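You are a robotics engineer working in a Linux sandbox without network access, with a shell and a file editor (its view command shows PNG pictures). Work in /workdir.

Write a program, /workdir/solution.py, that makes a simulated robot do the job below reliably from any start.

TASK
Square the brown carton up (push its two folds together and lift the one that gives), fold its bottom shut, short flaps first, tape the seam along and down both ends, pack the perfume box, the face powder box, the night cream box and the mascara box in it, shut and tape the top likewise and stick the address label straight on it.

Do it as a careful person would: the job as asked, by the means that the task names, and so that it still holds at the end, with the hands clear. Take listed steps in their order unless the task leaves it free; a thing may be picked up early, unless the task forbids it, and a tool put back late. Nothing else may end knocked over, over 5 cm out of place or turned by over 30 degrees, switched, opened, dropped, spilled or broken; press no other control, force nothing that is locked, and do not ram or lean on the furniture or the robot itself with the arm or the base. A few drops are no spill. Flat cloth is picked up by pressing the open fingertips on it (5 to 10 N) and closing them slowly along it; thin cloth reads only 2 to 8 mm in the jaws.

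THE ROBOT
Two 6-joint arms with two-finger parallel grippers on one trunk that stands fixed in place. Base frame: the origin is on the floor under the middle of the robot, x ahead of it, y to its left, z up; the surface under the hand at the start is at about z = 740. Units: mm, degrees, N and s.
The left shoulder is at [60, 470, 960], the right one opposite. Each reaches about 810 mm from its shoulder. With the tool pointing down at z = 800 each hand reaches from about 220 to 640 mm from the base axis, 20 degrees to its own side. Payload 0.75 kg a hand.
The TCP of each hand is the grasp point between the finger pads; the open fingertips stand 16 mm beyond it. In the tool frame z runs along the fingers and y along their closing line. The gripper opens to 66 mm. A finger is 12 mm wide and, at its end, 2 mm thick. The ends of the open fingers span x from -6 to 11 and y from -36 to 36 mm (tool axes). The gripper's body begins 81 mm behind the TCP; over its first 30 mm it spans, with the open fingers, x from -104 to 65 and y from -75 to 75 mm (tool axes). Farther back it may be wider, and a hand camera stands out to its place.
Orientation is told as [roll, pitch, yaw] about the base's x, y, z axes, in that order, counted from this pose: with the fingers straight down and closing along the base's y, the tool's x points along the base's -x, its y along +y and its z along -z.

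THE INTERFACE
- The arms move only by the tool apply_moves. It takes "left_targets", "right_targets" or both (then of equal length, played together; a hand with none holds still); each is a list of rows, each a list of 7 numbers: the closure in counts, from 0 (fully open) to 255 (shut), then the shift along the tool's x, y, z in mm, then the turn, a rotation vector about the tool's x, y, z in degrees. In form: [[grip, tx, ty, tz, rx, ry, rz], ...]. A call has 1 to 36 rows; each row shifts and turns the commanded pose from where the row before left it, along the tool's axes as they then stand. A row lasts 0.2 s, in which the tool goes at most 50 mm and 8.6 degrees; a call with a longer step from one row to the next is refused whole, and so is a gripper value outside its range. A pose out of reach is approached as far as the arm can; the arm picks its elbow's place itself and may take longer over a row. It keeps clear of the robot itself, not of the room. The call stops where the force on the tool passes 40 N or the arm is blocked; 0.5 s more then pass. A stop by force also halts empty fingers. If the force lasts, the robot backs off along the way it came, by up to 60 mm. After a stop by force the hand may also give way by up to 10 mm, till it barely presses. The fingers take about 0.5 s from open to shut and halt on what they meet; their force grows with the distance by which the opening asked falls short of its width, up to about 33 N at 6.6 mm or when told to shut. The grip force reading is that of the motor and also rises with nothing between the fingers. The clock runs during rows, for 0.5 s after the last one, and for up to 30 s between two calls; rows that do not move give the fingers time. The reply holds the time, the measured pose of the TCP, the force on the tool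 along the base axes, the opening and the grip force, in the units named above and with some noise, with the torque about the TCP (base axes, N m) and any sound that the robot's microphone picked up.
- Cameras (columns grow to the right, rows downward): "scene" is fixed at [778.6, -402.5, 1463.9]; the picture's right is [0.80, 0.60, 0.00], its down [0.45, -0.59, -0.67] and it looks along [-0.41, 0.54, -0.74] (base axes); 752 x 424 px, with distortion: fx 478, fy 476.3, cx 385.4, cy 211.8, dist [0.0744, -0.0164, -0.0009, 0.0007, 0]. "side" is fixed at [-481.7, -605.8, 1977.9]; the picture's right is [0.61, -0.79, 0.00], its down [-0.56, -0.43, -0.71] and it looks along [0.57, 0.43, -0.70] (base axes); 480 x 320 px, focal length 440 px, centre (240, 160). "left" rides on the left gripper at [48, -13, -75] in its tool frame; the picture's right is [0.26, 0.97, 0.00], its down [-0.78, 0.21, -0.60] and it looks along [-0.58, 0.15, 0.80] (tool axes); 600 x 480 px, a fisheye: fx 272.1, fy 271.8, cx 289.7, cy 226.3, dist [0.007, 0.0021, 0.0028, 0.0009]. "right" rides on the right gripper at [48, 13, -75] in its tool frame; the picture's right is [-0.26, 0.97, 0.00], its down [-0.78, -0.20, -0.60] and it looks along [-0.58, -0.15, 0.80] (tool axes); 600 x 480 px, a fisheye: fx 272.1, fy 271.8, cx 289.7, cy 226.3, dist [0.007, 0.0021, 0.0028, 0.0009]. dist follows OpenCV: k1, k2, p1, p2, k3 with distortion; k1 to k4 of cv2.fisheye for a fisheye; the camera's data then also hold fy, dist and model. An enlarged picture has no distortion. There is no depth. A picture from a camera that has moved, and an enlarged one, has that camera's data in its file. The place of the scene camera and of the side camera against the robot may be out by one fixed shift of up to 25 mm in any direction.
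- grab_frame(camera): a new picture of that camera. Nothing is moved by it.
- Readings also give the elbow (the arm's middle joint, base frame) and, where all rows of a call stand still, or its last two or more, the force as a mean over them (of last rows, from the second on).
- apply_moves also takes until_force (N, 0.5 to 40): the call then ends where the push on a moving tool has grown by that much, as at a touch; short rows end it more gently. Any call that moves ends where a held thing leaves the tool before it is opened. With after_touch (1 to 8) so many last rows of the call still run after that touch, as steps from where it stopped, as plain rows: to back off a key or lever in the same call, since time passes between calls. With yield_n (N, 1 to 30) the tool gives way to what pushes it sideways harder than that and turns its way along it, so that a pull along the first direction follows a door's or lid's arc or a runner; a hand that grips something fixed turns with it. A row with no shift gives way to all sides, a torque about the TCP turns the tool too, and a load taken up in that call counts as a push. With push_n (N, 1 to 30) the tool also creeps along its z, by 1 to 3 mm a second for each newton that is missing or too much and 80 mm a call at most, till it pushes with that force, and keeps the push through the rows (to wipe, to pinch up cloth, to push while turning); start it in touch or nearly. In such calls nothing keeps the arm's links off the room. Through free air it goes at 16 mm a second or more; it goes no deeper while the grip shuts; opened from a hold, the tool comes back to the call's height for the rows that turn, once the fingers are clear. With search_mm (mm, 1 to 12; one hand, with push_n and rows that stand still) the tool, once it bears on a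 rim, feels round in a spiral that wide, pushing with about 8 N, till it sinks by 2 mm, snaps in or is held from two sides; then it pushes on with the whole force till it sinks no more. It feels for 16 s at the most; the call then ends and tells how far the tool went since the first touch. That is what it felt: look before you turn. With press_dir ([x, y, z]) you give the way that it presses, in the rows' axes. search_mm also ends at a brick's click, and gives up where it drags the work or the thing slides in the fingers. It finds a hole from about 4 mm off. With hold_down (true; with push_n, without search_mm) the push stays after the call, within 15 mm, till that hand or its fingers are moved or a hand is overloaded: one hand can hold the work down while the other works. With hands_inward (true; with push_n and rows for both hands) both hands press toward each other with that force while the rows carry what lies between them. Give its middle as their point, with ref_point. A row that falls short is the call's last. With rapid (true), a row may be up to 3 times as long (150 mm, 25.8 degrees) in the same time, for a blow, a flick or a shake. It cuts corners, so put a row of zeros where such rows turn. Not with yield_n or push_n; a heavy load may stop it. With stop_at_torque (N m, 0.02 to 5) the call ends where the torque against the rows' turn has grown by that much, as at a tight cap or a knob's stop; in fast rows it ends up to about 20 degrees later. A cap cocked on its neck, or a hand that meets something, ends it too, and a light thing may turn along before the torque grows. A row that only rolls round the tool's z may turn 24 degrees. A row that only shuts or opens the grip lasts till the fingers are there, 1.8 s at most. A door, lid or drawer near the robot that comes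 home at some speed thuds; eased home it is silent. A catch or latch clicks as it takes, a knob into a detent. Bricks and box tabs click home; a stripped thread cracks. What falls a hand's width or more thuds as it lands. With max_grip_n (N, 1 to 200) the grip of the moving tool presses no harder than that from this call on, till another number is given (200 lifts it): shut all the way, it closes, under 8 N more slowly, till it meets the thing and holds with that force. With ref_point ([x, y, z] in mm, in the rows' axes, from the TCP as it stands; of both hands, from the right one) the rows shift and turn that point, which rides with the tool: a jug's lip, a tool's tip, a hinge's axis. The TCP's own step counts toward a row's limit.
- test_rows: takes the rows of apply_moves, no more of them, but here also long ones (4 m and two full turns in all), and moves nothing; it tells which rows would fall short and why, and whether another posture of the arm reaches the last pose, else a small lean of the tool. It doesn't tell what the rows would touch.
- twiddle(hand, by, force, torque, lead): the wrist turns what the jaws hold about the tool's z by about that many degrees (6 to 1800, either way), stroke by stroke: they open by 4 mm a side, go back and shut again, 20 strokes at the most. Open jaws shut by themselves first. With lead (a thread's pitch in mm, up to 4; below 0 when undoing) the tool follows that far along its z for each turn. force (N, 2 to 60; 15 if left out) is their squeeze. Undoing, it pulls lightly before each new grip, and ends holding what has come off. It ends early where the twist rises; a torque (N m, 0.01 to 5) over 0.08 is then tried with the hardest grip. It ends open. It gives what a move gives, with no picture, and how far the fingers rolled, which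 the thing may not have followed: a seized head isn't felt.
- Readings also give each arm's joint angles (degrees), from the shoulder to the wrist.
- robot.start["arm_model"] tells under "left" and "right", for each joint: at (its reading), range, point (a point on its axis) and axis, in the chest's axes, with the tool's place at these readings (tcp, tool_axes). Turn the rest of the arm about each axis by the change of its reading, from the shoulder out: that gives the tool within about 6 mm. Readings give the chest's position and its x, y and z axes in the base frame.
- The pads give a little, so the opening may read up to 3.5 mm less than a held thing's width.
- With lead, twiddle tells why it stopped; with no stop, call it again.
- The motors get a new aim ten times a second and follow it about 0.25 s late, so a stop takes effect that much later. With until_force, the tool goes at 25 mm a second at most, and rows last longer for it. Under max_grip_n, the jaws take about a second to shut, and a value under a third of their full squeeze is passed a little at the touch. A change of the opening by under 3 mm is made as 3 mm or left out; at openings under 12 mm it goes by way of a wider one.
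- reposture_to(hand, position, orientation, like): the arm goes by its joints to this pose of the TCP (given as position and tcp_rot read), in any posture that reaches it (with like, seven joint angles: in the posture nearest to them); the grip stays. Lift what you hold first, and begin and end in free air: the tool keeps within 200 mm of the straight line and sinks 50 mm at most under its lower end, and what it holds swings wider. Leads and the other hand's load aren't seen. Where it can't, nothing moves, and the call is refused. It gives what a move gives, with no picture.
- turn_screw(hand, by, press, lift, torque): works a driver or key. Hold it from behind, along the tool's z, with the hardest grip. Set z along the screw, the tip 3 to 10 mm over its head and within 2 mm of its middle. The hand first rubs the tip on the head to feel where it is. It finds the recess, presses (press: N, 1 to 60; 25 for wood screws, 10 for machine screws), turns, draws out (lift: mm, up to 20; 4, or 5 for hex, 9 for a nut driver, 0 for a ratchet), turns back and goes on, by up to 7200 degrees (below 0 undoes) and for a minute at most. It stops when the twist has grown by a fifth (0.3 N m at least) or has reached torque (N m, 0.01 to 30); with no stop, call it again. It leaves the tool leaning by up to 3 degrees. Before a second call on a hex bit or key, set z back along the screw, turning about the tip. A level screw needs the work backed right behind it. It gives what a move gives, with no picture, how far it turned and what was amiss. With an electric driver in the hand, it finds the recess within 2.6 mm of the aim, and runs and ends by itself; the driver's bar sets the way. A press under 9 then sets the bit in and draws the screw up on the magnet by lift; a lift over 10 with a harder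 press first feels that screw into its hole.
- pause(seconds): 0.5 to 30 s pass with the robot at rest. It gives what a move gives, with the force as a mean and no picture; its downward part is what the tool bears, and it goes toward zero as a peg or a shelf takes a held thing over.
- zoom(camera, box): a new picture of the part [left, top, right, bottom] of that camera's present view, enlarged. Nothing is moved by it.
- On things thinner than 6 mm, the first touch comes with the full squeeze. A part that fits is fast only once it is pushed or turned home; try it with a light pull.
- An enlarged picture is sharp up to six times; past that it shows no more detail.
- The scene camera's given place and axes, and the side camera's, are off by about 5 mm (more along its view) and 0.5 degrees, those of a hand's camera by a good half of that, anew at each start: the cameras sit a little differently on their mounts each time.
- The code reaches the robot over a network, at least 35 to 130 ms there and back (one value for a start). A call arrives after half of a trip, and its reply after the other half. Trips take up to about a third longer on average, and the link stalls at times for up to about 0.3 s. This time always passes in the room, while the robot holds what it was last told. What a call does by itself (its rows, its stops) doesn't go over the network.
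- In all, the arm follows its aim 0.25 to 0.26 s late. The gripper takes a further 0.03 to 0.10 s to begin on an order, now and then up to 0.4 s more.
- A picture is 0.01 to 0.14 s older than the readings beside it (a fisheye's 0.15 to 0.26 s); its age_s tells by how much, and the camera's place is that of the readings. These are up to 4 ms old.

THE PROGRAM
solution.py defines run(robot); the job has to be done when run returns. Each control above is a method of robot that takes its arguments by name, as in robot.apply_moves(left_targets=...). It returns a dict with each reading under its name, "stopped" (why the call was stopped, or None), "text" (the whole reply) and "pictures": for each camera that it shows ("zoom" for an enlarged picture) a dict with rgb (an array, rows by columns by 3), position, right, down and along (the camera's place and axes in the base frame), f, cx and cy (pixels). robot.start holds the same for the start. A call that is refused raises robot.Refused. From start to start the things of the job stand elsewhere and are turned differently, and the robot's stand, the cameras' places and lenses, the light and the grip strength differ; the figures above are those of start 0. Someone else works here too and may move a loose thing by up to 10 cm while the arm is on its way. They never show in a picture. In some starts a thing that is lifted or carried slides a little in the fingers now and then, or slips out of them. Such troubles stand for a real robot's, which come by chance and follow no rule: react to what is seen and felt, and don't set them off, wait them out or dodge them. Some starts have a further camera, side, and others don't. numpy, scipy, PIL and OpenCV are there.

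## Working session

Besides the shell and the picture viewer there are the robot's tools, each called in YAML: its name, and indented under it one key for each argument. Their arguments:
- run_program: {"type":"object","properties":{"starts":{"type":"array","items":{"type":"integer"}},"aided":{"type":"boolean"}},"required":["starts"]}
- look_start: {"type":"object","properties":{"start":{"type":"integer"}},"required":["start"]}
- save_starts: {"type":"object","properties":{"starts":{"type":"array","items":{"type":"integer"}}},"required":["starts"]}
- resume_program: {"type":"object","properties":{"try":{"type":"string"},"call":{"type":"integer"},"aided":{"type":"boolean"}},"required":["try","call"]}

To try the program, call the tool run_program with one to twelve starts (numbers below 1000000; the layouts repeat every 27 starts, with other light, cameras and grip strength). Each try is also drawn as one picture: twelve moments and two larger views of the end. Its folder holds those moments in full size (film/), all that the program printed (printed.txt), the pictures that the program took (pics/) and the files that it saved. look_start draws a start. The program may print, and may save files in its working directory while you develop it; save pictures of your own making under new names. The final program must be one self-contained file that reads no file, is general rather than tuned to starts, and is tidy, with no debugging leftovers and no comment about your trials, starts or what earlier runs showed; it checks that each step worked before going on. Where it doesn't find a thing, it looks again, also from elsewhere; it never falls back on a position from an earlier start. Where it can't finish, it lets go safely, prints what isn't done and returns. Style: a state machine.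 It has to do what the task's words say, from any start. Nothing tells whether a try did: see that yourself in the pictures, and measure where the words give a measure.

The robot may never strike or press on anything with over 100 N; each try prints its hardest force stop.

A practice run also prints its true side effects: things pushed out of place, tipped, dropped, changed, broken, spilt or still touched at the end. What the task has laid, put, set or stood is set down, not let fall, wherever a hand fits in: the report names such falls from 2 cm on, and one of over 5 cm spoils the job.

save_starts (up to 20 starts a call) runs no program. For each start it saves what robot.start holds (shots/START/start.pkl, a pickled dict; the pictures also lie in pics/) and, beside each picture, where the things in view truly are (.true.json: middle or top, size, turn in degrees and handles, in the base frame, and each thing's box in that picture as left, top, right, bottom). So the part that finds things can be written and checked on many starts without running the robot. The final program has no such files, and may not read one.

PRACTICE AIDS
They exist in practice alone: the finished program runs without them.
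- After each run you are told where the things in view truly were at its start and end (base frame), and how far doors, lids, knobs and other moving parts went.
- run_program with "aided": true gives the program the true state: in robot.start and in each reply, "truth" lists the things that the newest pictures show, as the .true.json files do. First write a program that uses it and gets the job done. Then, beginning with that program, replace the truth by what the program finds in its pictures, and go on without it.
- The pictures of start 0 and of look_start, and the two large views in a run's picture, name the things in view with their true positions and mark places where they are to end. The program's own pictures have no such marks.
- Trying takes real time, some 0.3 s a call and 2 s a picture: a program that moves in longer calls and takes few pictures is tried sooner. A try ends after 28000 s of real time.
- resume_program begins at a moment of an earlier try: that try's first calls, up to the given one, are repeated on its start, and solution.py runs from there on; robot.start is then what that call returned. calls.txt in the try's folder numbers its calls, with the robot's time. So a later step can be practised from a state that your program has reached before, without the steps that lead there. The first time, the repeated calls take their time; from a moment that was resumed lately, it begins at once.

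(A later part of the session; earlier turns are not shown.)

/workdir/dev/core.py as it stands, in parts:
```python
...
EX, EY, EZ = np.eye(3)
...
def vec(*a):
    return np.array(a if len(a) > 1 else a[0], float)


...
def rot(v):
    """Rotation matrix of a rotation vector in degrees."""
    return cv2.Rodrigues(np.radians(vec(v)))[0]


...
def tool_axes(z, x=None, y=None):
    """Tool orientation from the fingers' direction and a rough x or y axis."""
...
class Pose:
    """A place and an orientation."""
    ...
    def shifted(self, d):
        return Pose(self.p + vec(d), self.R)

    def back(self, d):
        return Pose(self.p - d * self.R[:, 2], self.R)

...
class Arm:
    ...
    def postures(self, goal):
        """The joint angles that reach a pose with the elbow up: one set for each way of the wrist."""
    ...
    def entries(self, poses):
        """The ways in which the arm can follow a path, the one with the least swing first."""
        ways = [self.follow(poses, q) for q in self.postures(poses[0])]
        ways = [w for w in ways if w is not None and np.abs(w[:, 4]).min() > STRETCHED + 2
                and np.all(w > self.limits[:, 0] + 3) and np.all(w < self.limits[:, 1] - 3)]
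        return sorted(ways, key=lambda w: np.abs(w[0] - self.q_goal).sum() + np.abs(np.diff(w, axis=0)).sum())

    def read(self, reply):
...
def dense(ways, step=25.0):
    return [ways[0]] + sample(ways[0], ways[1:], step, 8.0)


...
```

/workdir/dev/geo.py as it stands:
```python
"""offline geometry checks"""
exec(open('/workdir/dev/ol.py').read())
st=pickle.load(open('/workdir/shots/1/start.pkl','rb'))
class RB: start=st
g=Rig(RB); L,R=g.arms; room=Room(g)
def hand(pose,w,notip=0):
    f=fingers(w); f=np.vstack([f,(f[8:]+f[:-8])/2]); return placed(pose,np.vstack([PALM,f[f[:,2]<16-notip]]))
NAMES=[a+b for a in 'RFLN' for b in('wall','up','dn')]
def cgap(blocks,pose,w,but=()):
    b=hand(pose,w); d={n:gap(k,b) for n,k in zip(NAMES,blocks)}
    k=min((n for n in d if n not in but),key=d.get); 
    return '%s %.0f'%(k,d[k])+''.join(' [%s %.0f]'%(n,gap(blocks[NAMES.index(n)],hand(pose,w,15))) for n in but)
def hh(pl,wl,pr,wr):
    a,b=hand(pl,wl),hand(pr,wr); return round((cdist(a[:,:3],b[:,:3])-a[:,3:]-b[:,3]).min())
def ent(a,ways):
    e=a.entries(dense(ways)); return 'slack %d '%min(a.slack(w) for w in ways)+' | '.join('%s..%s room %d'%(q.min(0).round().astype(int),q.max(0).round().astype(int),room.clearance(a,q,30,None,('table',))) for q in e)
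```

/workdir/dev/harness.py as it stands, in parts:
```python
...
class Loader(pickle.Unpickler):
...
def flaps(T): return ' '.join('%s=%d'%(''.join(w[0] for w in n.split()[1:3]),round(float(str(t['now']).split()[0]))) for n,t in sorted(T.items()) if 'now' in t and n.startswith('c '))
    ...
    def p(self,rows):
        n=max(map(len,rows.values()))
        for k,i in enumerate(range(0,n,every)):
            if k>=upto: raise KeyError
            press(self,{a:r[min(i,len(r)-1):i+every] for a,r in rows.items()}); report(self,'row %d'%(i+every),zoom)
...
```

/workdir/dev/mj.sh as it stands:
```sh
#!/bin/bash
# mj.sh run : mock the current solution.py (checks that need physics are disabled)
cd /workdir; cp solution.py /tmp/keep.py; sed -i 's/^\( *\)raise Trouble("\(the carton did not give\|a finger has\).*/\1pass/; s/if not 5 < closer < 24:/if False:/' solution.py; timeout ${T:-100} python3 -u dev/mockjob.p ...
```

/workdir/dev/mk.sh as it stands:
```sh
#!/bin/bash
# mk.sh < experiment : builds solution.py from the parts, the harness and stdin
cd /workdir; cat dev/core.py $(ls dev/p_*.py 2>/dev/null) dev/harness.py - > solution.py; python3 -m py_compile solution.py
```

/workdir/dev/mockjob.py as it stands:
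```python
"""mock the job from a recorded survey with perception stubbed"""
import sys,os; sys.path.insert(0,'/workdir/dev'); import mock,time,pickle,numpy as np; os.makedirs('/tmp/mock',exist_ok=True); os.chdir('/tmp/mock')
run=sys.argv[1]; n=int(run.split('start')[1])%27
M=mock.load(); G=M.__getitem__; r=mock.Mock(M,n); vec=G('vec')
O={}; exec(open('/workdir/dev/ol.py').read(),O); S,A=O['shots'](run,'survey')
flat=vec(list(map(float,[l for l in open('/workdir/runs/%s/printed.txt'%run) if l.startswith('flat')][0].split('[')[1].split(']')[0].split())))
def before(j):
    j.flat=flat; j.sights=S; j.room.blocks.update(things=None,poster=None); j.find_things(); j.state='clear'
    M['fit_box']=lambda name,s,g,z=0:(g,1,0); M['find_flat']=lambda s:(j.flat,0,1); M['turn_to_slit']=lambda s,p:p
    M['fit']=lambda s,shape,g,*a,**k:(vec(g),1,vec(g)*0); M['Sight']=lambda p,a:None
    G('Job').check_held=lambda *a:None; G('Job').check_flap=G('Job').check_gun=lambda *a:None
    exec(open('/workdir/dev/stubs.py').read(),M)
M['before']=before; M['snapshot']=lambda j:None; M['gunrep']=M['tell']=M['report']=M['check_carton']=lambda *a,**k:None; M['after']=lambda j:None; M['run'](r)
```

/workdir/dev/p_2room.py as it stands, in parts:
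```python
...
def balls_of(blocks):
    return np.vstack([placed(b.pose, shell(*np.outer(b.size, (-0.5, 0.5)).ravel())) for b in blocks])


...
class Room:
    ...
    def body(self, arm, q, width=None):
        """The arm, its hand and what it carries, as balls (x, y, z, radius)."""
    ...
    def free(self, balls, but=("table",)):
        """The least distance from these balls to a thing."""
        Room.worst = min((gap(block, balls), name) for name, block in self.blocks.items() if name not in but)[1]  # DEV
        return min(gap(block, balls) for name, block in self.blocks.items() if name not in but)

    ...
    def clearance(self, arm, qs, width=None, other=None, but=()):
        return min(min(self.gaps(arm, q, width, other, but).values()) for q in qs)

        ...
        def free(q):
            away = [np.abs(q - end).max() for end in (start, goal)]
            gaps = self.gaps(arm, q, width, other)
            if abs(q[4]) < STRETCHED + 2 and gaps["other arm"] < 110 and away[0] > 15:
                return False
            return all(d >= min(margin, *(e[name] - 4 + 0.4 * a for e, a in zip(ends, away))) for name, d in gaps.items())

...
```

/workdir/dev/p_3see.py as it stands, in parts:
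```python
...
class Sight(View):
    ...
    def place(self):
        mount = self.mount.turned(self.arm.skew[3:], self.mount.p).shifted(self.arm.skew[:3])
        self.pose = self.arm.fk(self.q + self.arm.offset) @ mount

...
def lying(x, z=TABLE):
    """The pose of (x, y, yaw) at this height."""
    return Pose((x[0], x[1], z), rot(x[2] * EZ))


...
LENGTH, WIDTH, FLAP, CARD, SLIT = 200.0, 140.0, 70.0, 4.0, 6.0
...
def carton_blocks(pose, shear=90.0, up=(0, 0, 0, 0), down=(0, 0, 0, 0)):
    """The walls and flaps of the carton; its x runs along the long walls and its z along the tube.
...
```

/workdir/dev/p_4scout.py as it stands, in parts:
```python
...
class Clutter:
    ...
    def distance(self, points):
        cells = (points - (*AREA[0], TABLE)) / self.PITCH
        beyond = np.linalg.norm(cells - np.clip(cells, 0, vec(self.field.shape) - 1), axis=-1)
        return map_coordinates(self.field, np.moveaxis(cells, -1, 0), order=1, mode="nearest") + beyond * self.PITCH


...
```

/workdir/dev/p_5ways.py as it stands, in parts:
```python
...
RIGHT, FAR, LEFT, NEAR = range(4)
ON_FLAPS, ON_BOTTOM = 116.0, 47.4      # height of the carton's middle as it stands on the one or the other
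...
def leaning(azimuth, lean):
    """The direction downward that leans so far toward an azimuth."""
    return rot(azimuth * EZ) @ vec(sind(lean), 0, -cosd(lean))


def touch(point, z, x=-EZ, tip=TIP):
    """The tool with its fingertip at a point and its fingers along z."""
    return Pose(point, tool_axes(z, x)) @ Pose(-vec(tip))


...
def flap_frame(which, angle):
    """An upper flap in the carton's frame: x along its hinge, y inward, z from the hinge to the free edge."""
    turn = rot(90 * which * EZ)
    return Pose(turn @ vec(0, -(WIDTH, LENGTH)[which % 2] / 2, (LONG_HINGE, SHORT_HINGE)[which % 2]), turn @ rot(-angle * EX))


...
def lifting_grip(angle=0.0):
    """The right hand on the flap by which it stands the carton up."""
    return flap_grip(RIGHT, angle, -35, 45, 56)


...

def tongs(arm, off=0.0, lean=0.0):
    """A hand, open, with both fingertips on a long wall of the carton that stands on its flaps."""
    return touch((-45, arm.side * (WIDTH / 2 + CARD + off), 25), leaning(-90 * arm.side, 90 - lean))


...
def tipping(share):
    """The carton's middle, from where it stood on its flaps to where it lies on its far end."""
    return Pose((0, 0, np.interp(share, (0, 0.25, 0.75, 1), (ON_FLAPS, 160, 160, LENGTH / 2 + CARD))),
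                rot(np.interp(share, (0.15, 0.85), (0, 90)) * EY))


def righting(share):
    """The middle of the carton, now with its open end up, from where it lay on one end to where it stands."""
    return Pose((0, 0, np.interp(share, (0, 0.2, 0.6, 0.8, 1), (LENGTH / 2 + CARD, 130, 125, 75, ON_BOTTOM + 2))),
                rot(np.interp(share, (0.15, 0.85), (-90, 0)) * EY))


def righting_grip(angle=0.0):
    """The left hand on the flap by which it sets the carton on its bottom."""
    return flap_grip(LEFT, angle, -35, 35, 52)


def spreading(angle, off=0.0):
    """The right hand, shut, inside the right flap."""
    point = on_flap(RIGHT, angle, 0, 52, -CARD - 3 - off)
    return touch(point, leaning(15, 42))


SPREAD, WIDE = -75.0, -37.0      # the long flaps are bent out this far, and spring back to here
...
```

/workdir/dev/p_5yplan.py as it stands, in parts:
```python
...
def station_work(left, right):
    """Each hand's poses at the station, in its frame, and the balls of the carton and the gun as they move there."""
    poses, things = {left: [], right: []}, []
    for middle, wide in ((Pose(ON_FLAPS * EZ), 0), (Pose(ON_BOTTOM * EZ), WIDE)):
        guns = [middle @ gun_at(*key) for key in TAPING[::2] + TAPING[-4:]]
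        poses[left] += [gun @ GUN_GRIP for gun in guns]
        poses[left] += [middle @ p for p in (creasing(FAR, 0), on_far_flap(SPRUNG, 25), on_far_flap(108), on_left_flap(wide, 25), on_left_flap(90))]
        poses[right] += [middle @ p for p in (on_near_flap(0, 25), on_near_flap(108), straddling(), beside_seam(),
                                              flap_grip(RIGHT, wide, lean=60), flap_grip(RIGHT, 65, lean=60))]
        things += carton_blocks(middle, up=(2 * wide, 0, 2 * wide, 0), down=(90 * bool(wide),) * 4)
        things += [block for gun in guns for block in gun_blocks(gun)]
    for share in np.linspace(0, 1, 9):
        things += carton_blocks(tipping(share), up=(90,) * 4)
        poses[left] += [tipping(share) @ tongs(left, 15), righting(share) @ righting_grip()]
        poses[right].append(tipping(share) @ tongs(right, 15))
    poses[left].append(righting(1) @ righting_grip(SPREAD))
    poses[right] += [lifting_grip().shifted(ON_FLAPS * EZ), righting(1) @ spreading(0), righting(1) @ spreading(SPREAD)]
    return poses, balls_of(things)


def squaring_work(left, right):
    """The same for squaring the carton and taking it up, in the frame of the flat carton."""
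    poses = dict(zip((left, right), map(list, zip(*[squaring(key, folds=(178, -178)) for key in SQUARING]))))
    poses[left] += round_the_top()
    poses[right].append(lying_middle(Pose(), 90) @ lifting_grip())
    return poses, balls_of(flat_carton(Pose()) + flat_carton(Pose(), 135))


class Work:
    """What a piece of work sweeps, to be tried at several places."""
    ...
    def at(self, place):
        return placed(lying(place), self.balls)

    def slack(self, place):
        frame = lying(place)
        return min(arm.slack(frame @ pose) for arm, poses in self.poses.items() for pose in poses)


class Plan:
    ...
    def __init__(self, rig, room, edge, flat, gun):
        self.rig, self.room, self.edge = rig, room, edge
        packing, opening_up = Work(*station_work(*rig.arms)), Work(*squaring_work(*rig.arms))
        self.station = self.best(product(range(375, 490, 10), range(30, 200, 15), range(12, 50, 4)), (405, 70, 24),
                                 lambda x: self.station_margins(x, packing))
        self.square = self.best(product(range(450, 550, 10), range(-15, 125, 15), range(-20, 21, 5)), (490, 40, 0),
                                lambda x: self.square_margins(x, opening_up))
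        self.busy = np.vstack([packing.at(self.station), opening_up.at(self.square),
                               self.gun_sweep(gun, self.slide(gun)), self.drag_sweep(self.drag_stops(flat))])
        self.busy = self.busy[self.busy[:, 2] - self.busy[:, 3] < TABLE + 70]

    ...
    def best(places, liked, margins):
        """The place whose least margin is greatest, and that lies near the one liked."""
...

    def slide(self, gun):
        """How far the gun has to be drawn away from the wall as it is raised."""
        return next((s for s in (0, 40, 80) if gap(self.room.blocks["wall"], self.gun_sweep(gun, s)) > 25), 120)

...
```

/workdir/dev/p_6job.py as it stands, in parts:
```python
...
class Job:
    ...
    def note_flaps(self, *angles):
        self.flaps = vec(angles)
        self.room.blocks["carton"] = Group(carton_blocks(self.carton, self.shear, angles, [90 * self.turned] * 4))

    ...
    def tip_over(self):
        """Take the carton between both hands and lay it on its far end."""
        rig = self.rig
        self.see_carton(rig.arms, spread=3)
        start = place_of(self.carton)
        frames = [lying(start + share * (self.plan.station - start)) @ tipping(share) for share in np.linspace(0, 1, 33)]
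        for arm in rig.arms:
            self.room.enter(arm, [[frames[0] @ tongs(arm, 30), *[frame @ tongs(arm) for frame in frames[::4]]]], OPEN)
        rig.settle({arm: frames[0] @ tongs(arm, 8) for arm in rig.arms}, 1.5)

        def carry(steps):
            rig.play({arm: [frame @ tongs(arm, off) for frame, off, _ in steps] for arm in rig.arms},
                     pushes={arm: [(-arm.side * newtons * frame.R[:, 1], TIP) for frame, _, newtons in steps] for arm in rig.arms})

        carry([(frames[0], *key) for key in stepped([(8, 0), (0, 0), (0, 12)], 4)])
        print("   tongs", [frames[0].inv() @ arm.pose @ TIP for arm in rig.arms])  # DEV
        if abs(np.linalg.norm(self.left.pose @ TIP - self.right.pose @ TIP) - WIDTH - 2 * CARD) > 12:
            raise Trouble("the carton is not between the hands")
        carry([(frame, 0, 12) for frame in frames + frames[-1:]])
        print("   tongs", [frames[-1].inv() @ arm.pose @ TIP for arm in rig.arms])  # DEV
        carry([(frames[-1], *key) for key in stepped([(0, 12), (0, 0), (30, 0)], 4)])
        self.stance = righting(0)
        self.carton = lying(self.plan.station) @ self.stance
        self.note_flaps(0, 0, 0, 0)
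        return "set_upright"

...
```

```bash
cd /workdir; cat dev/harness.py; cat > /tmp/t1.py <<'E'
exec(open('/workdir/dev/geo.py').read())
def tg(arm, off=0.0, lean=0.0, az=0.0, x=-EZ, at=(-45,25)):
    return touch((at[0], arm.side * (WIDTH / 2 + CARD + off), at[1]), leaning(-90 * arm.side+az, 90 - lean), x)
for stn in ((375,120,24),(405,70,24),(421,51,24),(450,50,12),(450,0,0)):
    print(stn)
    for arm in (L,R):
        for x in (-EZ,EZ,EX,-EX):
            fr=[lying(stn)@tipping(s) for s in np.linspace(0,1,9)]
            ways=[fr[0]@tg(arm,30,x=x)]+[f@tg(arm,x=x) for f in fr]
            ps=arm.postures(ways[0])
            print('  ',arm.name,x,[p.round().astype(int).tolist() for p in ps],ent(arm,ways))
E
python3 /tmp/t1.py
```

```text
# ---- dev only
import pickle, time, os, glob, io, traceback
np.set_printoptions(precision=1,suppress=True,linewidth=220)
Pose.__repr__=lambda s:'%s z%s y%s'%(s.p.round(1),(s.R[:,2]*100).round(),(s.R[:,1]*100).round())
class Dev:
    """wraps the robot: counts calls, keeps pictures and truth"""
    def __init__(s,robot): s.r=robot; s.start=robot.start; s.Refused=robot.Refused; s.n=0; s.T={}; s.shots=[]; s.heard=[]; s.t=0; s.said=[]
    def __getattr__(s,k):
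        f=getattr(s.r,k)
        def call(**a):
            s.n+=1; r=f(**a); s.t=r.get('time_s',s.t)
            if r.get('pictures') and r.get('truth'): s.last={t['name'].replace('brown carton','c'):t for t in r['truth']}; s.T.update(s.last)
            s.heard+=[l.replace('heard: ','') for l in r.get('text','').split('\n') if l.startswith('heard')]
            if r.get('stopped'): print('   [%d stop: %s]'%(s.n,str(r['stopped'])[:70]))
            return r
        return call
class Saver(pickle.Pickler):
    def persistent_id(s,o):
        if isinstance(o,type) and globals().get(o.__name__) is o: return o.__name__
        if isinstance(o,Dev): return 'DEV'
class Loader(pickle.Unpickler):
    def persistent_load(s,k): return globals()[k]
_sight=Sight.__init__
def sight(self,picture,arm):
    _sight(self,picture,arm)
    self.png,self.meta,self.w=cv2.imencode('.png',picture['rgb'])[1],{k:v for k,v in picture.items() if k!='rgb'},arm.width
    if 'DEV' in globals(): DEV.shots.append(dict(n=DEV.n,state=JOB.state,arm=arm.name,q=arm.q.copy(),reading=(arm.reading.p,arm.reading.R),offset=arm.offset.copy(),skew=arm.skew.copy(),width=arm.width,tone=arm.table_tone,
        meta={k:v for k,v in picture.items() if k!='rgb'},png=self.png,truth=getattr(DEV,'last',{})))
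Sight.__init__=sight
def _get(s): return s.png,s.meta,s.arm,s.q,s.mount,s.hidden.astype(bool).tobytes()[:0],s.w
def _set(s,v): s.later=v
def wake(s):
    png,meta,arm,q,mount,_,w=s.later; keep=arm.q,arm.width; arm.q,arm.width=q,w; _sight(s,dict(meta,rgb=cv2.imdecode(png,1)),arm); arm.q,arm.width=keep; s.mount=mount; s.place(); s.png,s.meta,s.w=png,meta,w
Sight.__getstate__=_get; Sight.__setstate__=_set
def heard():
    h=DEV.heard[:]; DEV.heard.clear(); return h
def TT(cams=('scene','side')):
    T={}
    for c in cams:
        try: DEV.last={}; DEV.grab_frame(camera=c); T.update(DEV.last)
        except DEV.Refused: pass
    return T
def szoom(P,half=50,cam='scene'):
    u,v=JOB.views[cam].project(vec(P)); w,h=(752,424) if cam=='scene' else (480,320); u=np.clip(u,half*1.3,w-half*1.3); v=np.clip(v,half,h-half)
    DEV.last={}; DEV.zoom(camera=cam,box=[int(u-half*1.3),int(v-half),int(u+half*1.3),int(v+half)]); return DEV.last
CP={'left wall':(101.7,0,0),'right wall':(-101.7,0,0),'back wall':(0,71.7,0)}
CV={'left bottom flap':(100,0,-42),'right bottom flap':(-100,0,-42),'left top flap':(100,0,42),'right top flap':(-100,0,42),
    'front bottom flap':(0,-70,-46),'back bottom flap':(0,70,-46),'front top flap':(0,-70,46),'back top flap':(0,70,46)}
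def cpose(T):
    A=[];B=[]
    for k,p in CP.items():
        if 'c '+k in T: A.append(p);B.append(T['c '+k]['centre'])
    for k,p in CV.items():
        if 'c '+k in T: A.append(p);B.append(T['c '+k]['pivot'])
    if 'c' in T: A.append((0,-71.7,0));B.append(T['c']['centre'])
    if len(A)<3: return Pose()
    A=vec(A);B=vec(B); R=Rotation.align_vectors(B-B.mean(0),A-A.mean(0))[0].as_matrix()
    return Pose(B.mean(0)-R@A.mean(0),R)
def flaps(T): return ' '.join('%s=%d'%(''.join(w[0] for w in n.split()[1:3]),round(float(str(t['now']).split()[0]))) for n,t in sorted(T.items()) if 'now' in t and n.startswith('c '))
def tell(tag='',T=None):
    T=TT() if T is None else T; c=cpose(T); print('  T',tag,c.p.round(),'hd %.1f up %.2f'%(wrap(place_of(c)[2],180),c.R[2,2]),flaps(T),*heard())
    return T
def truecarton(job,T):
    c=cpose(T)
    if c.R[:,2]@job.carton.R[:,2]<0: c=c@Pose(R=rot((180,0,0)))
    if c.R[:,0]@job.carton.R[:,0]<0: c=c@Pose(R=rot((0,0,180)))
    return c
def check_carton(job,T=None):
    T=T or TT(); d=job.carton.inv()@truecarton(job,T); print('  true-seen',d.p,rotvec(d.R),flaps(T))
def report(job,tag,zoom=0):
    T=TT(('side',))
    if len(T)<9: T=TT(('scene',))|T
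    if zoom: szoom(job.carton.p+(0,0,50),zoom)
    d=job.carton.inv()@truecarton(job,T); k='b' if not job.turned else 't'
    print('  R',tag,'moved',d.p.round(),rotvec(d.R).round(),*[w for w in flaps(T).split() if w[1]==k or w[:2]=='lw'],*[a.name[0]+' %s F%s w%.1f'%((job.carton.R.T@(a.pose.p-a.goal.p)).round(),(job.carton.R.T@a.force).round(),a.width) for a in job.rig.arms if a.pose.p[2]<TABLE+300],*heard())
def snapshot(job):
    b=io.BytesIO(); Saver(b).dump(job); pickle.dump((DEV.n,DEV.t,job.state,np.r_[job.left.q,job.right.q],job.start_id),open('snap_%03d.key'%DEV.n,'wb')); open('snap_%03d.job'%DEV.n,'wb').write(b.getvalue())
def restore(robot):
    q=np.r_[robot.start['left_joint angles'],robot.start['right_joint angles']][[0,1,3,4,5,6,7,8,10,11,12,13]] if 'left_joint angles' in robot.start else None
    best=None
    for f in sorted(glob.glob('/workdir/runs/*/snap_*.key'))[::-1]:
        n,t,state,qq,sid=pickle.load(open(f,'rb')); d=abs(t-robot.start['time_s'])*.3+np.abs(q-qq).sum()
        if best is None or d<best[0]-.01: best=d,f,n,t
    print('restored',best); DEV.n,DEV.t=best[2:]
    job=Loader(open(best[1][:-3]+'job','rb')).load()
    for k,v in Job(DEV).__dict__.items() if 'arm_model' in robot.start else (('troubles',Counter()),('strokes',0),('holding',dict.fromkeys(job.rig.arms))):
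        if k not in job.__dict__: setattr(job,k,dict.fromkeys(job.rig.arms) if k=='holding' else v)
    if not hasattr(job.rig,'heard'): job.rig.heard=Counter()
    if not hasattr(job,'stance'): job.stance=Pose(ON_FLAPS*EZ)
    if hasattr(job,'plan'): job.plan.__dict__.pop('slide',None)
    for x in getattr(job,'sights',[]): wake(x)
    for a in job.rig.arms:
        if not hasattr(a,'friction'): a.friction=vec(0.1, 0.65, 0.39, 0.14, 0.17, 0.17)
    return job
END=None; FIRST=None; LOUD=False
def before(job): pass
def after(job): pass
def run(robot):
    global DEV,JOB
    DEV=Dev(robot)
    if robot.start['time_s']>1: JOB=restore(robot); JOB.rig.note(robot.start)
    else:
        JOB=Job(DEV); JOB.start_id=0; JOB.views={k:View(v) for k,v in robot.start['pictures'].items()}
        for v in JOB.views.values(): v.rgb=None
    if FIRST: JOB.state=FIRST
    try:
        before(JOB)
        while JOB.state!=END and JOB.state!='done':
            t0=time.process_time(); print('== %s (call %d, %.0f s)'%(JOB.state,DEV.n,DEV.t))
            if hasattr(JOB,'advance'): JOB.advance()
            else: JOB.state=getattr(JOB,JOB.state)()
            JOB.rig.note(DEV.pause(seconds=.5)); snapshot(JOB); after(JOB)
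            if time.process_time()-t0>15: print('   cpu',round(time.process_time()-t0))
        print('== end at %s (call %d, %.0f s)'%(JOB.state,DEV.n,DEV.t))
    except Exception: print(''.join(l for l in traceback.format_exc().splitlines(1) if '^' not in l and '~~' not in l)[-600:],'call',DEV.n)
    pickle.dump(dict(shots=DEV.shots,start={k:v for k,v in robot.start.items() if k!='pictures'},offs=[(a.offset,a.skew) for a in JOB.rig.arms]),open('shots.pkl','wb')); print('-'*2100)
def chop(every=4,zoom=0,upto=99):
    """report inside Job.press"""
    press=Job.press
    def p(self,rows):
        n=max(map(len,rows.values()))
        for k,i in enumerate(range(0,n,every)):
            if k>=upto: raise KeyError
            press(self,{a:r[min(i,len(r)-1):i+every] for a,r in rows.items()}); report(self,'row %d'%(i+every),zoom)
    Job.press=p
def trueroller(job,T):
    t=T.get('red tape gun')
    if not t or not t.get('handles'): return None
    h,c=job.carton.inv()@vec([t['handles'][0],t['centre']]); d=c-h; a=np.degrees(np.arctan2(-d[2],-d[0]))
    e=gun_at(0,0,0).R@vec(93.4,17.2,0); al=a-np.degrees(np.arctan2(-e[2],-e[0]))
    r=c-gun_at(0,0,al)@vec(93.4,17.2,0); r[1]=c[1]+d[1]*1.45
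    return np.r_[r,wrap(al)]
def gunrep(job,*a,zoom=0):
    T=TT(('scene',)); L=job.left; G=job.carton.inv()@L.pose@job.gun_grip.inv(); d=job.carton.inv()@truecarton(job,T)
    print('  G',*a,'read',G@ROLLER,'%.1f'%np.degrees(np.arctan2(-G.R[2,0],-G.R[0,0])),'true',trueroller(job,T),'w',L.width,'c',d.p[:2].round(),rotvec(d.R)[2].round(),*heard())
    if zoom: szoom(job.carton@G@ROLLER,zoom)
(375, 120, 24)
   left [-0. -0. -1.] [[28, 32, 157, 142, 97, 174], [28, 32, 157, -38, -97, -6]] slack 360 [ 18  12 143 -48 -97  -6]..[ 34  32 157 -32 -77  99] room 15
   left [0. 0. 1.] [[28, 35, 156, 141, 99, -7], [28, 35, 156, -39, -99, 173]] slack 365 [ 20  14 145 133  78  -7]..[ 34  35 156 148  99  98] room 8
   left [1. 0. 0.] [[29, 34, 157, 143, 99, 83], [29, 34, 157, -37, -99, -97]] slack 364 [ 19  12 144 -48 -99 -97]..[ 35  34 157 -31 -77   9] room 10
   left [-1. -0. -0.] [[27, 34, 156, 140, 98, -96], [27, 34, 156, -40, -98, 84]] slack 361 [ 19  14 144 132  78 -96]..[ 33  34 156 147  98   8] room 14
   right [-0. -0. -1.] [[35, 53, 81, 97, 82, -134], [35, 53, 81, -83, -82, 46]] slack 31 
   right [0. 0. 1.] [[35, 54, 81, 98, 82, 45], [35, 54, 81, -82, -82, -135]] slack 39 [35 49 53 96 79 45]..[ 38  65  81 100  82 153] room 127 | [  35   49   53  -84  -82 -135]..[ 38  65  81 -80 -79 -27] room 127
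   right [1. 0. 0.] [[35, 53, 82, 98, 82, 134], [35, 53, 82, -82, -82, -46]] slack 36 [ 35  48  51 -85 -82 -46]..[ 38  66  82 -80 -79  65] room 126
   right [-1. -0. -0.] [[35, 54, 80, 97, 82, -44], [35, 54, 80, -83, -82, 136]] slack 35 [ 35  49  50  95  79 -44]..[ 38  67  80 100  82  64] room 123
(405, 70, 24)
   left [-0. -0. -1.] [[36, 31, 147, -30, -89, 1]] slack 315 [ 26  17 134 -42 -89   1]..[ 40  33 147 -27 -71 102] room 30
   left [0. 0. 1.] [[36, 33, 147, 150, 90, 0]] slack 320 [ 27  18 135 140  72   0]..[ 40  34 147 154  90 101] room 27
   left [1. 0. 0.] [[37, 32, 147, 151, 90, 90], [37, 32, 147, -29, -90, -90]] slack 318 [ 27  17 135 -41 -90 -90]..[ 40  33 147 -26 -71  12] room 21
   left [-1. -0. -0.] [[35, 32, 147, 149, 89, -89], [35, 32, 147, -31, -89, 91]] slack 316 [ 27  18 134 139  72 -90]..[ 39  33 146 153  89  11] room 35
   right [-0. -0. -1.] [[28, 53, 81, 93, 87, -134], [28, 53, 81, -87, -87, 46]] slack 34 [ 28  48  50 -87 -87  46]..[ 31  67  81 -85 -84 155] room 124 | [  28   48   50   93   84 -134]..[ 31  67  81  95  87 -25] room 124
   right [0. 0. 1.] [[28, 54, 81, 93, 87, 45], [28, 54, 81, -87, -87, -135]] slack 41 [28 48 54 93 84 45]..[ 31  65  81  95  87 153] room 130 | [  28   48   54  -87  -87 -135]..[ 31  65  81 -85 -84 -27] room 130
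   right [1. 0. 0.] [[28, 53, 82, 93, 87, 135], [28, 53, 82, -87, -87, -45]] slack 38 [ 28  47  52 -87 -87 -45]..[ 31  65  82 -85 -84  64] room 129
   right [-1. -0. -0.] [[28, 54, 80, 93, 87, -44], [28, 54, 80, -87, -87, 136]] slack 37 [ 28  49  52  93  84 -44]..[31 66 80 95 87 64] room 126
(421, 51, 24)
   left [-0. -0. -1.] [[37, 32, 143, -29, -85, 3]] slack 292 [ 28  19 129 -40 -85   3]..[ 40  34 142 -26 -68 104] room 43
   left [0. 0. 1.] [[37, 34, 142, 151, 86, 2]] slack 297 [ 29  20 130 141  69   2]..[ 41  35 142 154  86 103] room 42
   left [1. 0. 0.] [[38, 33, 143, 152, 86, 92], [38, 33, 143, -28, -86, -88]] slack 296 [ 28  19 130 -40 -86 -88]..[ 41  34 143 -25 -68  14] room 21
   left [-1. -0. -0.] [[37, 33, 142, 150, 85, -87], [37, 33, 142, -30, -85, 93]] slack 294 [ 28  20 129 141  69 -87]..[ 40  35 142 153  85  13] room 48
   right [-0. -0. -1.] [[25, 54, 79, 91, 89, -133], [25, 54, 79, -89, -89, 47]] slack 29 
   right [0. 0. 1.] [[25, 55, 79, 91, 89, 46], [25, 55, 79, -89, -89, -134]] slack 37 [25 49 52 91 86 46]..[ 29  66  79  93  89 154] room 128 | [  25   49   52  -89  -89 -134]..[ 29  66  79 -87 -86 -26] room 128
   right [1. 0. 0.] [[25, 54, 80, 91, 89, 136], [25, 54, 80, -89, -89, -44]] slack 33 [ 25  48  50 -89 -89 -44]..[ 29  66  81 -87 -86  66] room 126
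   right [-1. -0. -0.] [[25, 55, 78, 91, 89, -43], [25, 55, 78, -89, -89, 137]] slack 32 
(450, 50, 12)
   left [-0. -0. -1.] [[23, 34, 129, 124, 81, -167], [23, 34, 129, -56, -81, 13]] slack 218 [ 20  25 112 -62 -81  13]..[ 27  40 129 -53 -71 118] room 108 | [  20   26  112  118   71 -167]..[ 27  40 129 128  81 -62] room 108
   left [0. 0. 1.] [[23, 36, 129, 124, 82, 12], [23, 36, 129, -56, -82, -168]] slack 224 [ 21  26 113 119  72  12]..[ 27  39 129 128  82 117] room 107 | [  21   26  113  -61  -82 -168]..[ 27  39 129 -52 -72 -63] room 107
   left [1. 0. 0.] [[23, 35, 130, 124, 81, 102], [23, 35, 130, -56, -81, -78]] slack 222 [ 20  25 113 -62 -81 -78]..[ 28  39 130 -52 -71  28] room 69
   left [-1. -0. -0.] [[22, 35, 128, 123, 81, -77], [22, 35, 128, -57, -81, 103]] slack 220 [ 20  27 112 118  72 -77]..[ 27  40 128 127  81  27] room 120
   right [-0. -0. -1.] [[26, 48, 91, 101, 81, -141], [26, 48, 91, -79, -81, 39]] slack 64 [ 26  43  65 -82 -81  39]..[ 29  60  91 -77 -77 147] room 144 | [  26   43   65   98   77 -141]..[ 29  60  91 103  81 -33] room 144
   right [0. 0. 1.] [[26, 50, 91, 101, 81, 39], [26, 50, 91, -79, -81, -141]] slack 72 [26 44 68 99 77 39]..[ 29  58  91 103  81 145] room 148 | [  26   44   68  -81  -81 -141]..[ 29  58  91 -77 -77 -35] room 148
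   right [1. 0. 0.] [[26, 48, 92, 101, 81, 128], [26, 48, 92, -79, -81, -52]] slack 68 [ 26  43  66 -82 -81 -52]..[ 29  59  92 -77 -77  56] room 148
   right [-1. -0. -0.] [[26, 49, 90, 100, 81, -50], [26, 49, 90, -80, -81, 130]] slack 67 [ 26  44  66  98  77 -50]..[ 29  60  90 103  81  56] room 145
(450, 0, 0)
   left [-0. -0. -1.] [[24, 40, 113, 111, 79, -155], [24, 40, 113, -69, -79, 25]] slack 144 [ 23  33  92 -73 -79  25]..[ 28  48 113 -66 -73 131] room 153 | [  23   33   92  107   73 -155]..[ 28  48 113 114  79 -49] room 153
   left [0. 0. 1.] [[24, 41, 112, 111, 80, 24], [24, 41, 112, -69, -80, -156]] slack 151 [ 24  34  94 108  73  24]..[ 28  47 112 115  80 130] room 152 | [  24   34   94  -72  -80 -156]..[ 28  47 112 -65 -73 -50] room 152
   left [1. 0. 0.] [[24, 40, 113, 112, 80, 114], [24, 40, 113, -68, -80, -66]] slack 148 [ 23  33  93 -73 -80 -66]..[ 28  47 113 -65 -73  41] room 120
   left [-1. -0. -0.] [[23, 41, 112, 111, 80, -65], [23, 41, 112, -69, -80, 115]] slack 147 [ 23  34  93 108  73 -65]..[ 27  48 112 114  80  40] room 163
   right [-0. -0. -1.] [[24, 40, 113, 111, 79, -155], [24, 40, 113, -69, -79, 25]] slack 144 [ 23  33  92 -73 -79  25]..[ 28  48 113 -66 -73 131] room 153 | [  23   33   92  107   73 -155]..[ 28  48 113 115  79 -49] room 153
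   right [0. 0. 1.] [[24, 41, 112, 111, 80, 24], [24, 41, 112, -69, -80, -156]] slack 151 [ 24  34  94 108  73  24]..[ 28  47 112 115  80 130] room 152 | [  24   34   94  -72  -80 -156]..[ 28  47 112 -65 -73 -50] room 152
   right [1. 0. 0.] [[24, 40, 113, 112, 80, 114], [24, 40, 113, -68, -80, -66]] slack 148 [ 23  33  93 -73 -80 -66]..[ 28  47 113 -65 -73  41] room 120
   right [-1. -0. -0.] [[23, 41, 112, 111, 79, -65], [23, 41, 112, -69, -79, 115]] slack 147 [ 23  34  93 108  73 -65]..[ 27  48 112 114  80  40] room 163
```

```bash
cd /workdir; python3 - <<'E'
import re
p='dev/p_5ways.py'; s=open(p).read()
s=s.replace('''def tongs(arm, off=0.0, lean=0.0):
    """A hand, open, with both fingertips on a long wall of the carton that stands on its flaps."""
    return touch((-45, arm.side * (WIDTH / 2 + CARD + off), 25), leaning(-90 * arm.side, 90 - lean))''','''def tongs(arm, off=0.0):
    """A hand, open, with both fingertips on a long wall of the carton that stands on its flaps."""
    return touch((-45, arm.side * (WIDTH / 2 + CARD + off), 25), -arm.side * EY, arm.side * EZ)''')
open(p,'w').write(s)
p='dev/p_5yplan.py'; s=open(p).read()
s=s.replace('''    for share in np.linspace(0, 1, 9):
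        things += carton_blocks(tipping(share), up=(90,) * 4)
        poses[left] += [tipping(share) @ tongs(left, 15), righting(share) @ righting_grip()]
        poses[right].append(tipping(share) @ tongs(right, 15))
    poses[left].append(righting(1) @ righting_grip(SPREAD))
    poses[right] += [lifting_grip().shifted(ON_FLAPS * EZ), righting(1) @ spreading(0), righting(1) @ spreading(SPREAD)]
    return poses, balls_of(things)
''','''    poses[left] += [tipping(0) @ tongs(left, 15), righting(1) @ righting_grip(SPREAD)]
    poses[right] += [tipping(0) @ tongs(right, 15), tipping(0) @ lifting_grip(), righting(1) @ spreading(0), righting(1) @ spreading(SPREAD)]
    return poses, balls_of(things)


def turning_work(left, right):
    """The same for turning the carton over."""
    shares = np.linspace(0.5, 1, 5)
    poses = {arm: [tipping(share) @ tongs(arm, 15) for share in shares] for arm in (left, right)}
    poses[left].append(righting(0) @ righting_grip())
    return poses, balls_of([block for share in shares for block in carton_blocks(tipping(share), up=(90,) * 4)])
''')
s=s.replace('''        packing, opening_up = Work(*station_work(*rig.arms)), Work(*squaring_work(*rig.arms))
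''','''        packing, opening_up, turning = (Work(*work(*rig.arms)) for work in (station_work, squaring_work, turning_work))
''')
s=s.replace('''        self.busy = np.vstack([packing.at(self.station), opening_up.at(self.square),
''','''        self.turning = self.best(product(range(400, 520, 10), range(0, 150, 15), range(0, 31, 6)), self.station,
                                 lambda x: self.turning_margins(x, turning))
        self.busy = np.vstack([packing.at(self.station), opening_up.at(self.square), turning.at(self.turning),
''')
s=s.replace('''    def slide(self, gun):''','''    def turning_margins(self, place, work):
        yield place[0] - self.edge - 110
        yield work.slack(place) - 40
        yield self.room.free(work.at(place))

    def slide(self, gun):''')
open(p,'w').write(s)
p='dev/p_6job.py'; s=open(p).read()
s=s.replace("frames = [lying(start + share * (self.plan.station - start)) @ tipping(share)","frames = [lying(start + share * (self.plan.turning - start)) @ tipping(share)")
s=s.replace("""        self.carton = lying(self.plan.station) @ self.stance
        self.note_flaps(0, 0, 0, 0)""","""        self.carton = lying(self.plan.turning) @ self.stance
        self.note_flaps(0, 0, 0, 0)""")
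open(p,'w').write(s)
E
for r in 073_start6 073_start12; do (echo "END='stick_label'"; cat dev/std.txt) | dev/mk.sh; T=400 dev/mj.sh $r > /tmp/m_$r.txt; grep best /tmp/m_$r.txt | head -3;  awk '/== tip_over/{p=1} p' /tmp/m_$r.txt | grep -v '^  [TRG] ' | head -50; done
```

```text
   best [375. 105.  24.] [46. 39. 21. 28. 12.] clutter
   best [460. 105. -10.] [101.  25.  14.  15.] feeder
   best [400.  90.  18.] [26. 22. 16.] feeder
== tip_over (call 350, 693 s)
   carton [375. 105.  24.  90.  90.  90.  90.  90.] 1 [0. 0. 0. 0. 0. 0. 0. 0.]
   enter left 0 [ 32.  35. 155. 146.  98.  -5.] [ 20.  33. 133. 127.  81. 101.] 9
   enter right 0 [  33.   52.   84.   97.   84. -136.] [ 33.  61.  62.  98.  78. -34.] 31
   tongs [array([-45.,  74.,  25.]), array([-45., -74.,  25.])]
   tongs [array([-45. ,  74. ,  24.9]), array([-45. , -74. ,  24.9])]
== set_upright (call 376, 756 s)
   carton [400.  90.  18.  90.   0.   0.   0.   0.] 1 [0. 0. 0. 0. 0. 0. 0. 0.]
   enter left 0 [ 86.  23. 106. -54.  78. -50.] [  29.   33.   82.   27.   88. -133.] 16
   enter right 0 [ 63.  31.  75. -26.  38.  40.] [ 56.  32.  93. -39.  18.  50.] 122
set_upright: the left arm does not reach [365. 213. 874.]
== set_upright (call 414, 843 s)
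   carton [375. 105.  24.  90.   0.   0.   0.   0.] 1 [0. 0. 0. 0. 0. 0. 0. 0.]
   enter left 0 [ 89.  26. 102. -49.  85. -47.] [  29.   33.   82.   27.   88. -133.] 16
   enter right 0 [ 63.  31.  75. -26.  38.  40.] [ 56.  32.  93. -39.  18.  50.] 122
set_upright: the left arm does not reach [365. 213. 874.]
== set_upright (call 446, 918 s)
   carton [375. 105.  24.  90.   0.   0.   0.   0.] 1 [0. 0. 0. 0. 0. 0. 0. 0.]
   enter left 0 [ 89.  26. 102. -49.  85. -47.] [  29.   33.   82.   27.   88. -133.] 16
   enter right 0 [ 63.  31.  75. -26.  38.  40.] [ 56.  32.  93. -39.  18.  50.] 122
set_upright: the left arm does not reach [365. 213. 874.]
== set_upright (call 477, 992 s)
   carton [375. 105.  24.  90.   0.   0.   0.   0.] 1 [0. 0. 0. 0. 0. 0. 0. 0.]
   enter left 0 [ 89.  26. 102. -49.  85. -47.] [  29.   33.   82.   27.   88. -133.] 16
   enter right 0 [ 63.  31.  75. -26.  38.  40.] [ 56.  32.  93. -39.  18.  50.] 122
set_upright: the left arm does not reach [365. 213. 874.]
], [WIDE]], 8)]})
  File "/workdir/solution.py", line 1871, in press
    self.rig.play({arm: [self.carton @ pose for pose, _ in steps] for arm, steps in rows.items()},
                  pushes={arm: [(self.carton.R @ force, TIP) for _, force in steps] for arm, steps in rows.items()})
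  File "/workdir/solution.py", line 324, in play
    angles = {arm: arm.solve(padded(track)) for arm, track in tracks.items()}
  File "/workdir/solution.py", line 239, in solve
    raise Trouble("the %s arm does not reach %s" % (self.name, goal.p.round()))
sol.Trouble: the left arm does not reach [365. 213. 874.]
 call 504
--------------------------------------------------------------------------------------------------------------------------------------------------------------------------------------------------------
   best [375. 120.  24.] [90. 44. 27. 16.  7.] gun
   best [450.  30.  -5.] [135.  75.  14.  15.] feeder
   best [400.  90.  18.] [70. 22. 16.] deck
== tip_over (call 295, 577 s)
   carton [375. 120.  24.  90.  90.  90.  90.  90.] 1 [0. 0. 0. 0. 0. 0. 0. 0.]
   enter left 0 [ 28.  35. 156. 141.  99.  -7.] [ 20.  33. 133. 127.  81. 101.] -1
   enter right 0 [  35.   53.   81.   97.   82. -135.] [ 33.  61.  62.  98.  78. -34.] 36
   tongs [array([-45.,  74.,  25.]), array([-45., -74.,  25.])]
   tongs [array([-45. ,  74. ,  24.9]), array([-45. , -74. ,  24.9])]
== set_upright (call 323, 653 s)
   carton [400.  90.  18.  90.   0.   0.   0.   0.] 1 [0. 0. 0. 0. 0. 0. 0. 0.]
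   enter left 0 [ 86.  23. 106. -55.  78. -50.] [  28.   32.   84.   27.   87. -135.] 16
set_upright: no free way for the left arm
== set_upright (call 341, 692 s)
   carton [400.  90.  18.  90.   0.   0.   0.   0.] 1 [0. 0. 0. 0. 0. 0. 0. 0.]
   enter left 0 [ 86.  23. 106. -55.  78. -50.] [  28.   32.   84.   27.   87. -135.] 16
set_upright: no free way for the left arm
== set_upright (call 356, 716 s)
   carton [400.  90.  18.  90.   0.   0.   0.   0.] 1 [0. 0. 0. 0. 0. 0. 0. 0.]
   enter left 0 [ 86.  23. 106. -55.  78. -50.] [  28.   32.   84.   27.   87. -135.] 16
set_upright: no free way for the left arm
== set_upright (call 371, 741 s)
   carton [400.  90.  18.  90.   0.   0.   0.   0.] 1 [0. 0. 0. 0. 0. 0. 0. 0.]
   enter left 0 [ 86.  23. 106. -55.  78. -50.] [  28.   32.   84.   27.   87. -135.] 16
set_upright: no free way for the left arm
vance'): JOB.advance()
  File "/workdir/solution.py", line 1541, in advance
    self.state = getattr(self, state)()
  File "/workdir/solution.py", line 2113, in set_upright
    self.room.enter(left, [[hands[0].back(50), *hands[::4]]], opening(40))
  File "/workdir/solution.py", line 650, in enter
    self.travel(arm, qs[0], grip)
  File "/workdir/solution.py", line 619, in travel
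    for stop in self.route(arm, q, None if grip is None else 66):
  File "/workdir/solution.py", line 613, in route
    raise Trouble("no free way for the %s arm" % arm.name)
sol.Trouble: no free way for the left arm
 call 385
--------------------------------------------------------------------------------------------------------------------------------------------------------------------------------------------------------
```

```bash
cd /workdir; cat dev/offjob.py | head -60; cat > /tmp/t2.py <<'E'
exec(open('/workdir/dev/geo.py').read())
print(L.limits)
def rgt(share,d):
    return Pose((0, 0, np.interp(share, (0, 0.2, 0.6, 0.8, 1), (LENGTH / 2 + CARD, 130, 125, 75, ON_BOTTOM + 2))),rot(np.interp(share, (0.15, 0.85), (-90*d, 0)) * EY))
for stn,tn in (((375,120,24),(400,90,18)),((435,60,28),(450,50,18))):
  stn,tn=vec(stn),vec(tn); print(stn)
  for d in (1,-1):
    for arm,which in ((L,LEFT),(R,RIGHT)):
      for lean in (20,35,50,65,80):
        sg=(1 if which==LEFT else -1)*d      # along the flap's x the upper end is at -sg
        for xs in (1,-1):
          def grip(a): return flap_frame(which,a)@Pose((-sg*(20+0.8*lean),-1.7,54),tool_axes(leaning(0,sg*lean),-xs*EZ))
          hands=[lying(tn+s*(stn-tn))@rgt(s,d)@grip(0) for s in np.linspace(0,1,9)]
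          ways=[hands[0].back(50)]+hands
          sp=[lying(stn)@rgt(1,d)@grip(a) for a in (-25,-50,-75)]
          e=ent(arm,ways+sp)
          if '..' in e: print('  d',d,arm.name,lean,xs,e)
E
python3 /tmp/t2.py
```

```text
"""offline job from a recorded survey: job=offjob('073_start6')"""
exec(open('/workdir/dev/ol.py').read())
def offjob(run):
    S,A=shots(run,'survey')
    class RB: start=pickle.load(open('/workdir/shots/%d/start.pkl'%(int(run.split('start')[1])%27),'rb'))
    j=Job(RB)
    for a in j.rig.arms: a.offset,a.skew=A[a.name].offset,A[a.name].skew; a.q_goal=PARK.copy()
    for s in S: s.place()
    j.flat=vec(list(map(float,[l for l in open('/workdir/runs/%s/printed.txt'%run) if l.startswith('flat')][0].split('[')[1].split(']')[0].split())))
    j.sights=S; j.room.blocks.update(things=None,poster=None); j.find_things(); return j
def topview(j,extra=()):
    P=level((150,-500),(650,1250),2.,TABLE+10); im=np.full(P.shape[:2]+(3,),200,np.uint8); im[P[...,0]<j.plan.edge]=120
    for n,b in j.room.blocks.items():
        if n!='table': im[(b.distance(P.reshape(-1,3))<0).reshape(P.shape[:2])]={'carton':(90,150,200),'gun':(0,0,200),'feeder':(40,40,40),'clutter':(0,120,0)}.get(n,(200,0,200))
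    px=lambda p:tuple(np.int32((vec(p[:2])-(150,-500))/2)[::-1].tolist())
    for b in j.plan.busy:
        if b[2]-b[3]<TABLE+45: cv2.circle(im,px(b),0,(255,0,0),-1)
    for x,(a,b) in [(j.plan.station,(100,70)),(j.plan.square,(116,170))]+list(extra): cv2.polylines(im,[np.int32([px(lying(x)@(u*a,v*b,0)) for u,v in((1,1),(1,-1),(-1,-1),(-1,1))])],True,(0,255,255),1)
    return im[::-1,::-1].copy()
[[-175.  175.]
 [-104.   70.]
 [   2.  178.]
 [-175.  175.]
 [-105.  126.]
 [-175.  175.]]
[375. 120.  24.]
  d 1 left 20 -1 slack 129 [  6   9  87 -68  51 -69]..[ 90  33 133  95  87 141] room 7
  d 1 left 35 -1 slack 101 [  5   9  78 -58  69 -57]..[ 86  37 119  78  92 130] room 39
  d 1 left 50 -1 slack 74 [  5  10  69 -45  66 -49]..[ 80  44 107  67 105 116] room 77
  d 1 left 65 -1 slack 50 [  7  10  58 -28  64 -43]..[ 72  52 104  59 118 100] room 111
  d -1 left 65 -1 slack 7 [  26    9   29  -89   70 -134]..[ 90  52 136  19 116  68] room -39
  d -1 left 80 -1 slack 37 [  30    9   52  -75   70 -132]..[ 91  41 123   8  98  60] room -50
[435.  60.  28.]
  d 1 left 20 -1 slack 58 [ 16  22  62 -71  47 -62]..[ 84  40 122 106  88 133] room 24
  d 1 left 35 -1 slack 34 [ 13  23  50 -59  67 -50]..[ 80  49 108  87 101 122] room 63
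  d 1 left 50 -1 slack 10 [ 12  22  33 -44  67 -40]..[ 74  61  93  75 116 108] room 93
```

```bash
cd /workdir; cat > /tmp/t3.py <<'E'
exec(open('/workdir/dev/geo.py').read())
stn=vec(375,120,24); tn=vec(400,90,18)
for s0 in (-45,-30,-15):
 for az in (0,8):
  for x in (EZ,-EZ,vec(-.45,0,-1),vec(.45,0,-1)):
    def tg(arm,off=0): return touch((s0, arm.side * (WIDTH / 2 + CARD + off), 25), rot(-az*EZ)@(-arm.side*EY), x)
    fr=[lying(stn+s*(tn-stn))@tipping(s) for s in np.linspace(0,1,9)]
    ways=[fr[0]@tg(L,30)]+[f@tg(L) for f in fr]
    e=L.entries(dense(ways))
    for q in e:
        b=room.body(L,q[0],66); d=room.blocks['deck'].distance(b[:,:3])-b[:,3]
        print(s0,az,x,q[0].round(),b[d.argmin()].round(),round(d.min()),round(room.clearance(L,q,66,None,('table',))))
E
python3 /tmp/t3.py
```

```text
-45 0 [0. 0. 1.] [ 28.  35. 156. 141.  99.  -7.] [204. 394. 877.  38.] 9 9
-45 0 [-0. -0. -1.] [ 28.  32. 157. -38. -97.  -6.] [204. 394. 885.  38.] 16 16
-45 0 [-0.5  0.  -1. ] [ 27.  33. 157. -39. -97.  18.] [205. 395. 885.  38.] 16 16
-45 0 [-0.5  0.  -1. ] [  28.   33.  157.  141.   97. -162.] [205. 395. 885.  38.] 16 16
-45 0 [ 0.5  0.  -1. ] [ 28.  33. 157. -38. -98. -30.] [180. 286. 844.   0.] 6 6
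-45 8 [0. 0. 1.] [ 21.  34. 152. 127.  94.  -5.] [184. 298. 853.   0.] 16 16
-45 8 [-0. -0. -1.] [ 21.  32. 153. -53. -93.  -4.] [184. 298. 857.   0.] 20 20
-45 8 [-0.5  0.  -1. ] [ 21.  32. 153. -53. -93.  20.] [211. 292. 834.   0.] 33 33
-45 8 [-0.5  0.  -1. ] [  21.   32.  153.  127.   93. -160.] [211. 292. 834.   0.] 33 33
-45 8 [ 0.5  0.  -1. ] [ 21.  32. 153. -53. -93. -28.] [193. 301. 844.   0.] 17 17
-30 0 [0. 0. 1.] [ 24.  35. 154. 138.  97.  -6.] [185. 288. 853.   0.] 17 17
-30 0 [-0. -0. -1.] [ 24.  32. 155. -42. -95.  -5.] [185. 288. 857.   0.] 20 20
-30 0 [-0.5  0.  -1. ] [ 24.  32. 155. -43. -95.  19.] [219. 401. 885.  38.] 24 24
-30 0 [-0.5  0.  -1. ] [  24.   32.  155.  137.   95. -161.] [219. 401. 885.  38.] 24 24
-30 0 [ 0.5  0.  -1. ] [ 24.  32. 155. -42. -95. -29.] [194. 292. 844.   0.] 17 17
-30 8 [0. 0. 1.] [ 18.  34. 150. 124.  92.  -3.] [198. 304. 853.   0.] 25 25
-30 8 [-0. -0. -1.] [ 18.  31. 151. -56. -91.  -2.] [198. 304. 857.   0.] 28 28
-30 8 [-0.5  0.  -1. ] [ 18.  32. 151. -56. -91.  22.] [247. 411. 885.  38.] 46 46
-30 8 [-0.5  0.  -1. ] [  18.   32.  151.  124.   91. -158.] [247. 411. 885.  38.] 46 46
-30 8 [ 0.5  0.  -1. ] [ 18.  32. 151. -56. -91. -26.] [207. 307. 844.   0.] 30 30
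-15 0 [0. 0. 1.] [ 21.  34. 153. 134.  95.  -5.] [199. 294. 853.   0.] 26 26
-15 0 [-0. -0. -1.] [ 20.  32. 153. -46. -93.  -4.] [199. 294. 857.   0.] 28 28
-15 0 [-0.5  0.  -1. ] [ 20.  32. 153. -46. -93.  21.] [233. 407. 885.  38.] 34 34
-15 0 [-0.5  0.  -1. ] [  20.   32.  153.  134.   93. -159.] [233. 407. 885.  38.] 34 34
-15 0 [ 0.5  0.  -1. ] [ 21.  32. 153. -45. -94. -28.] [207. 298. 844.   0.] 30 30
-15 8 [0. 0. 1.] [ 15.  34. 148. 121.  91.  -2.] [212. 310. 853.   0.] 37 37
-15 8 [-0. -0. -1.] [ 15.  31. 149. -59. -90.  -0.] [212. 310. 857.   0.] 39 39
-15 8 [-0.5  0.  -1. ] [ 15.  31. 148. -59. -90.  24.] [261. 417. 885.  38.] 57 57
-15 8 [-0.5  0.  -1. ] [  15.   31.  148.  121.   90. -156.] [261. 417. 885.  38.] 57 57
-15 8 [ 0.5  0.  -1. ] [ 15.  31. 149. -59. -90. -24.] [214. 311. 860.   0.] 42 42
```

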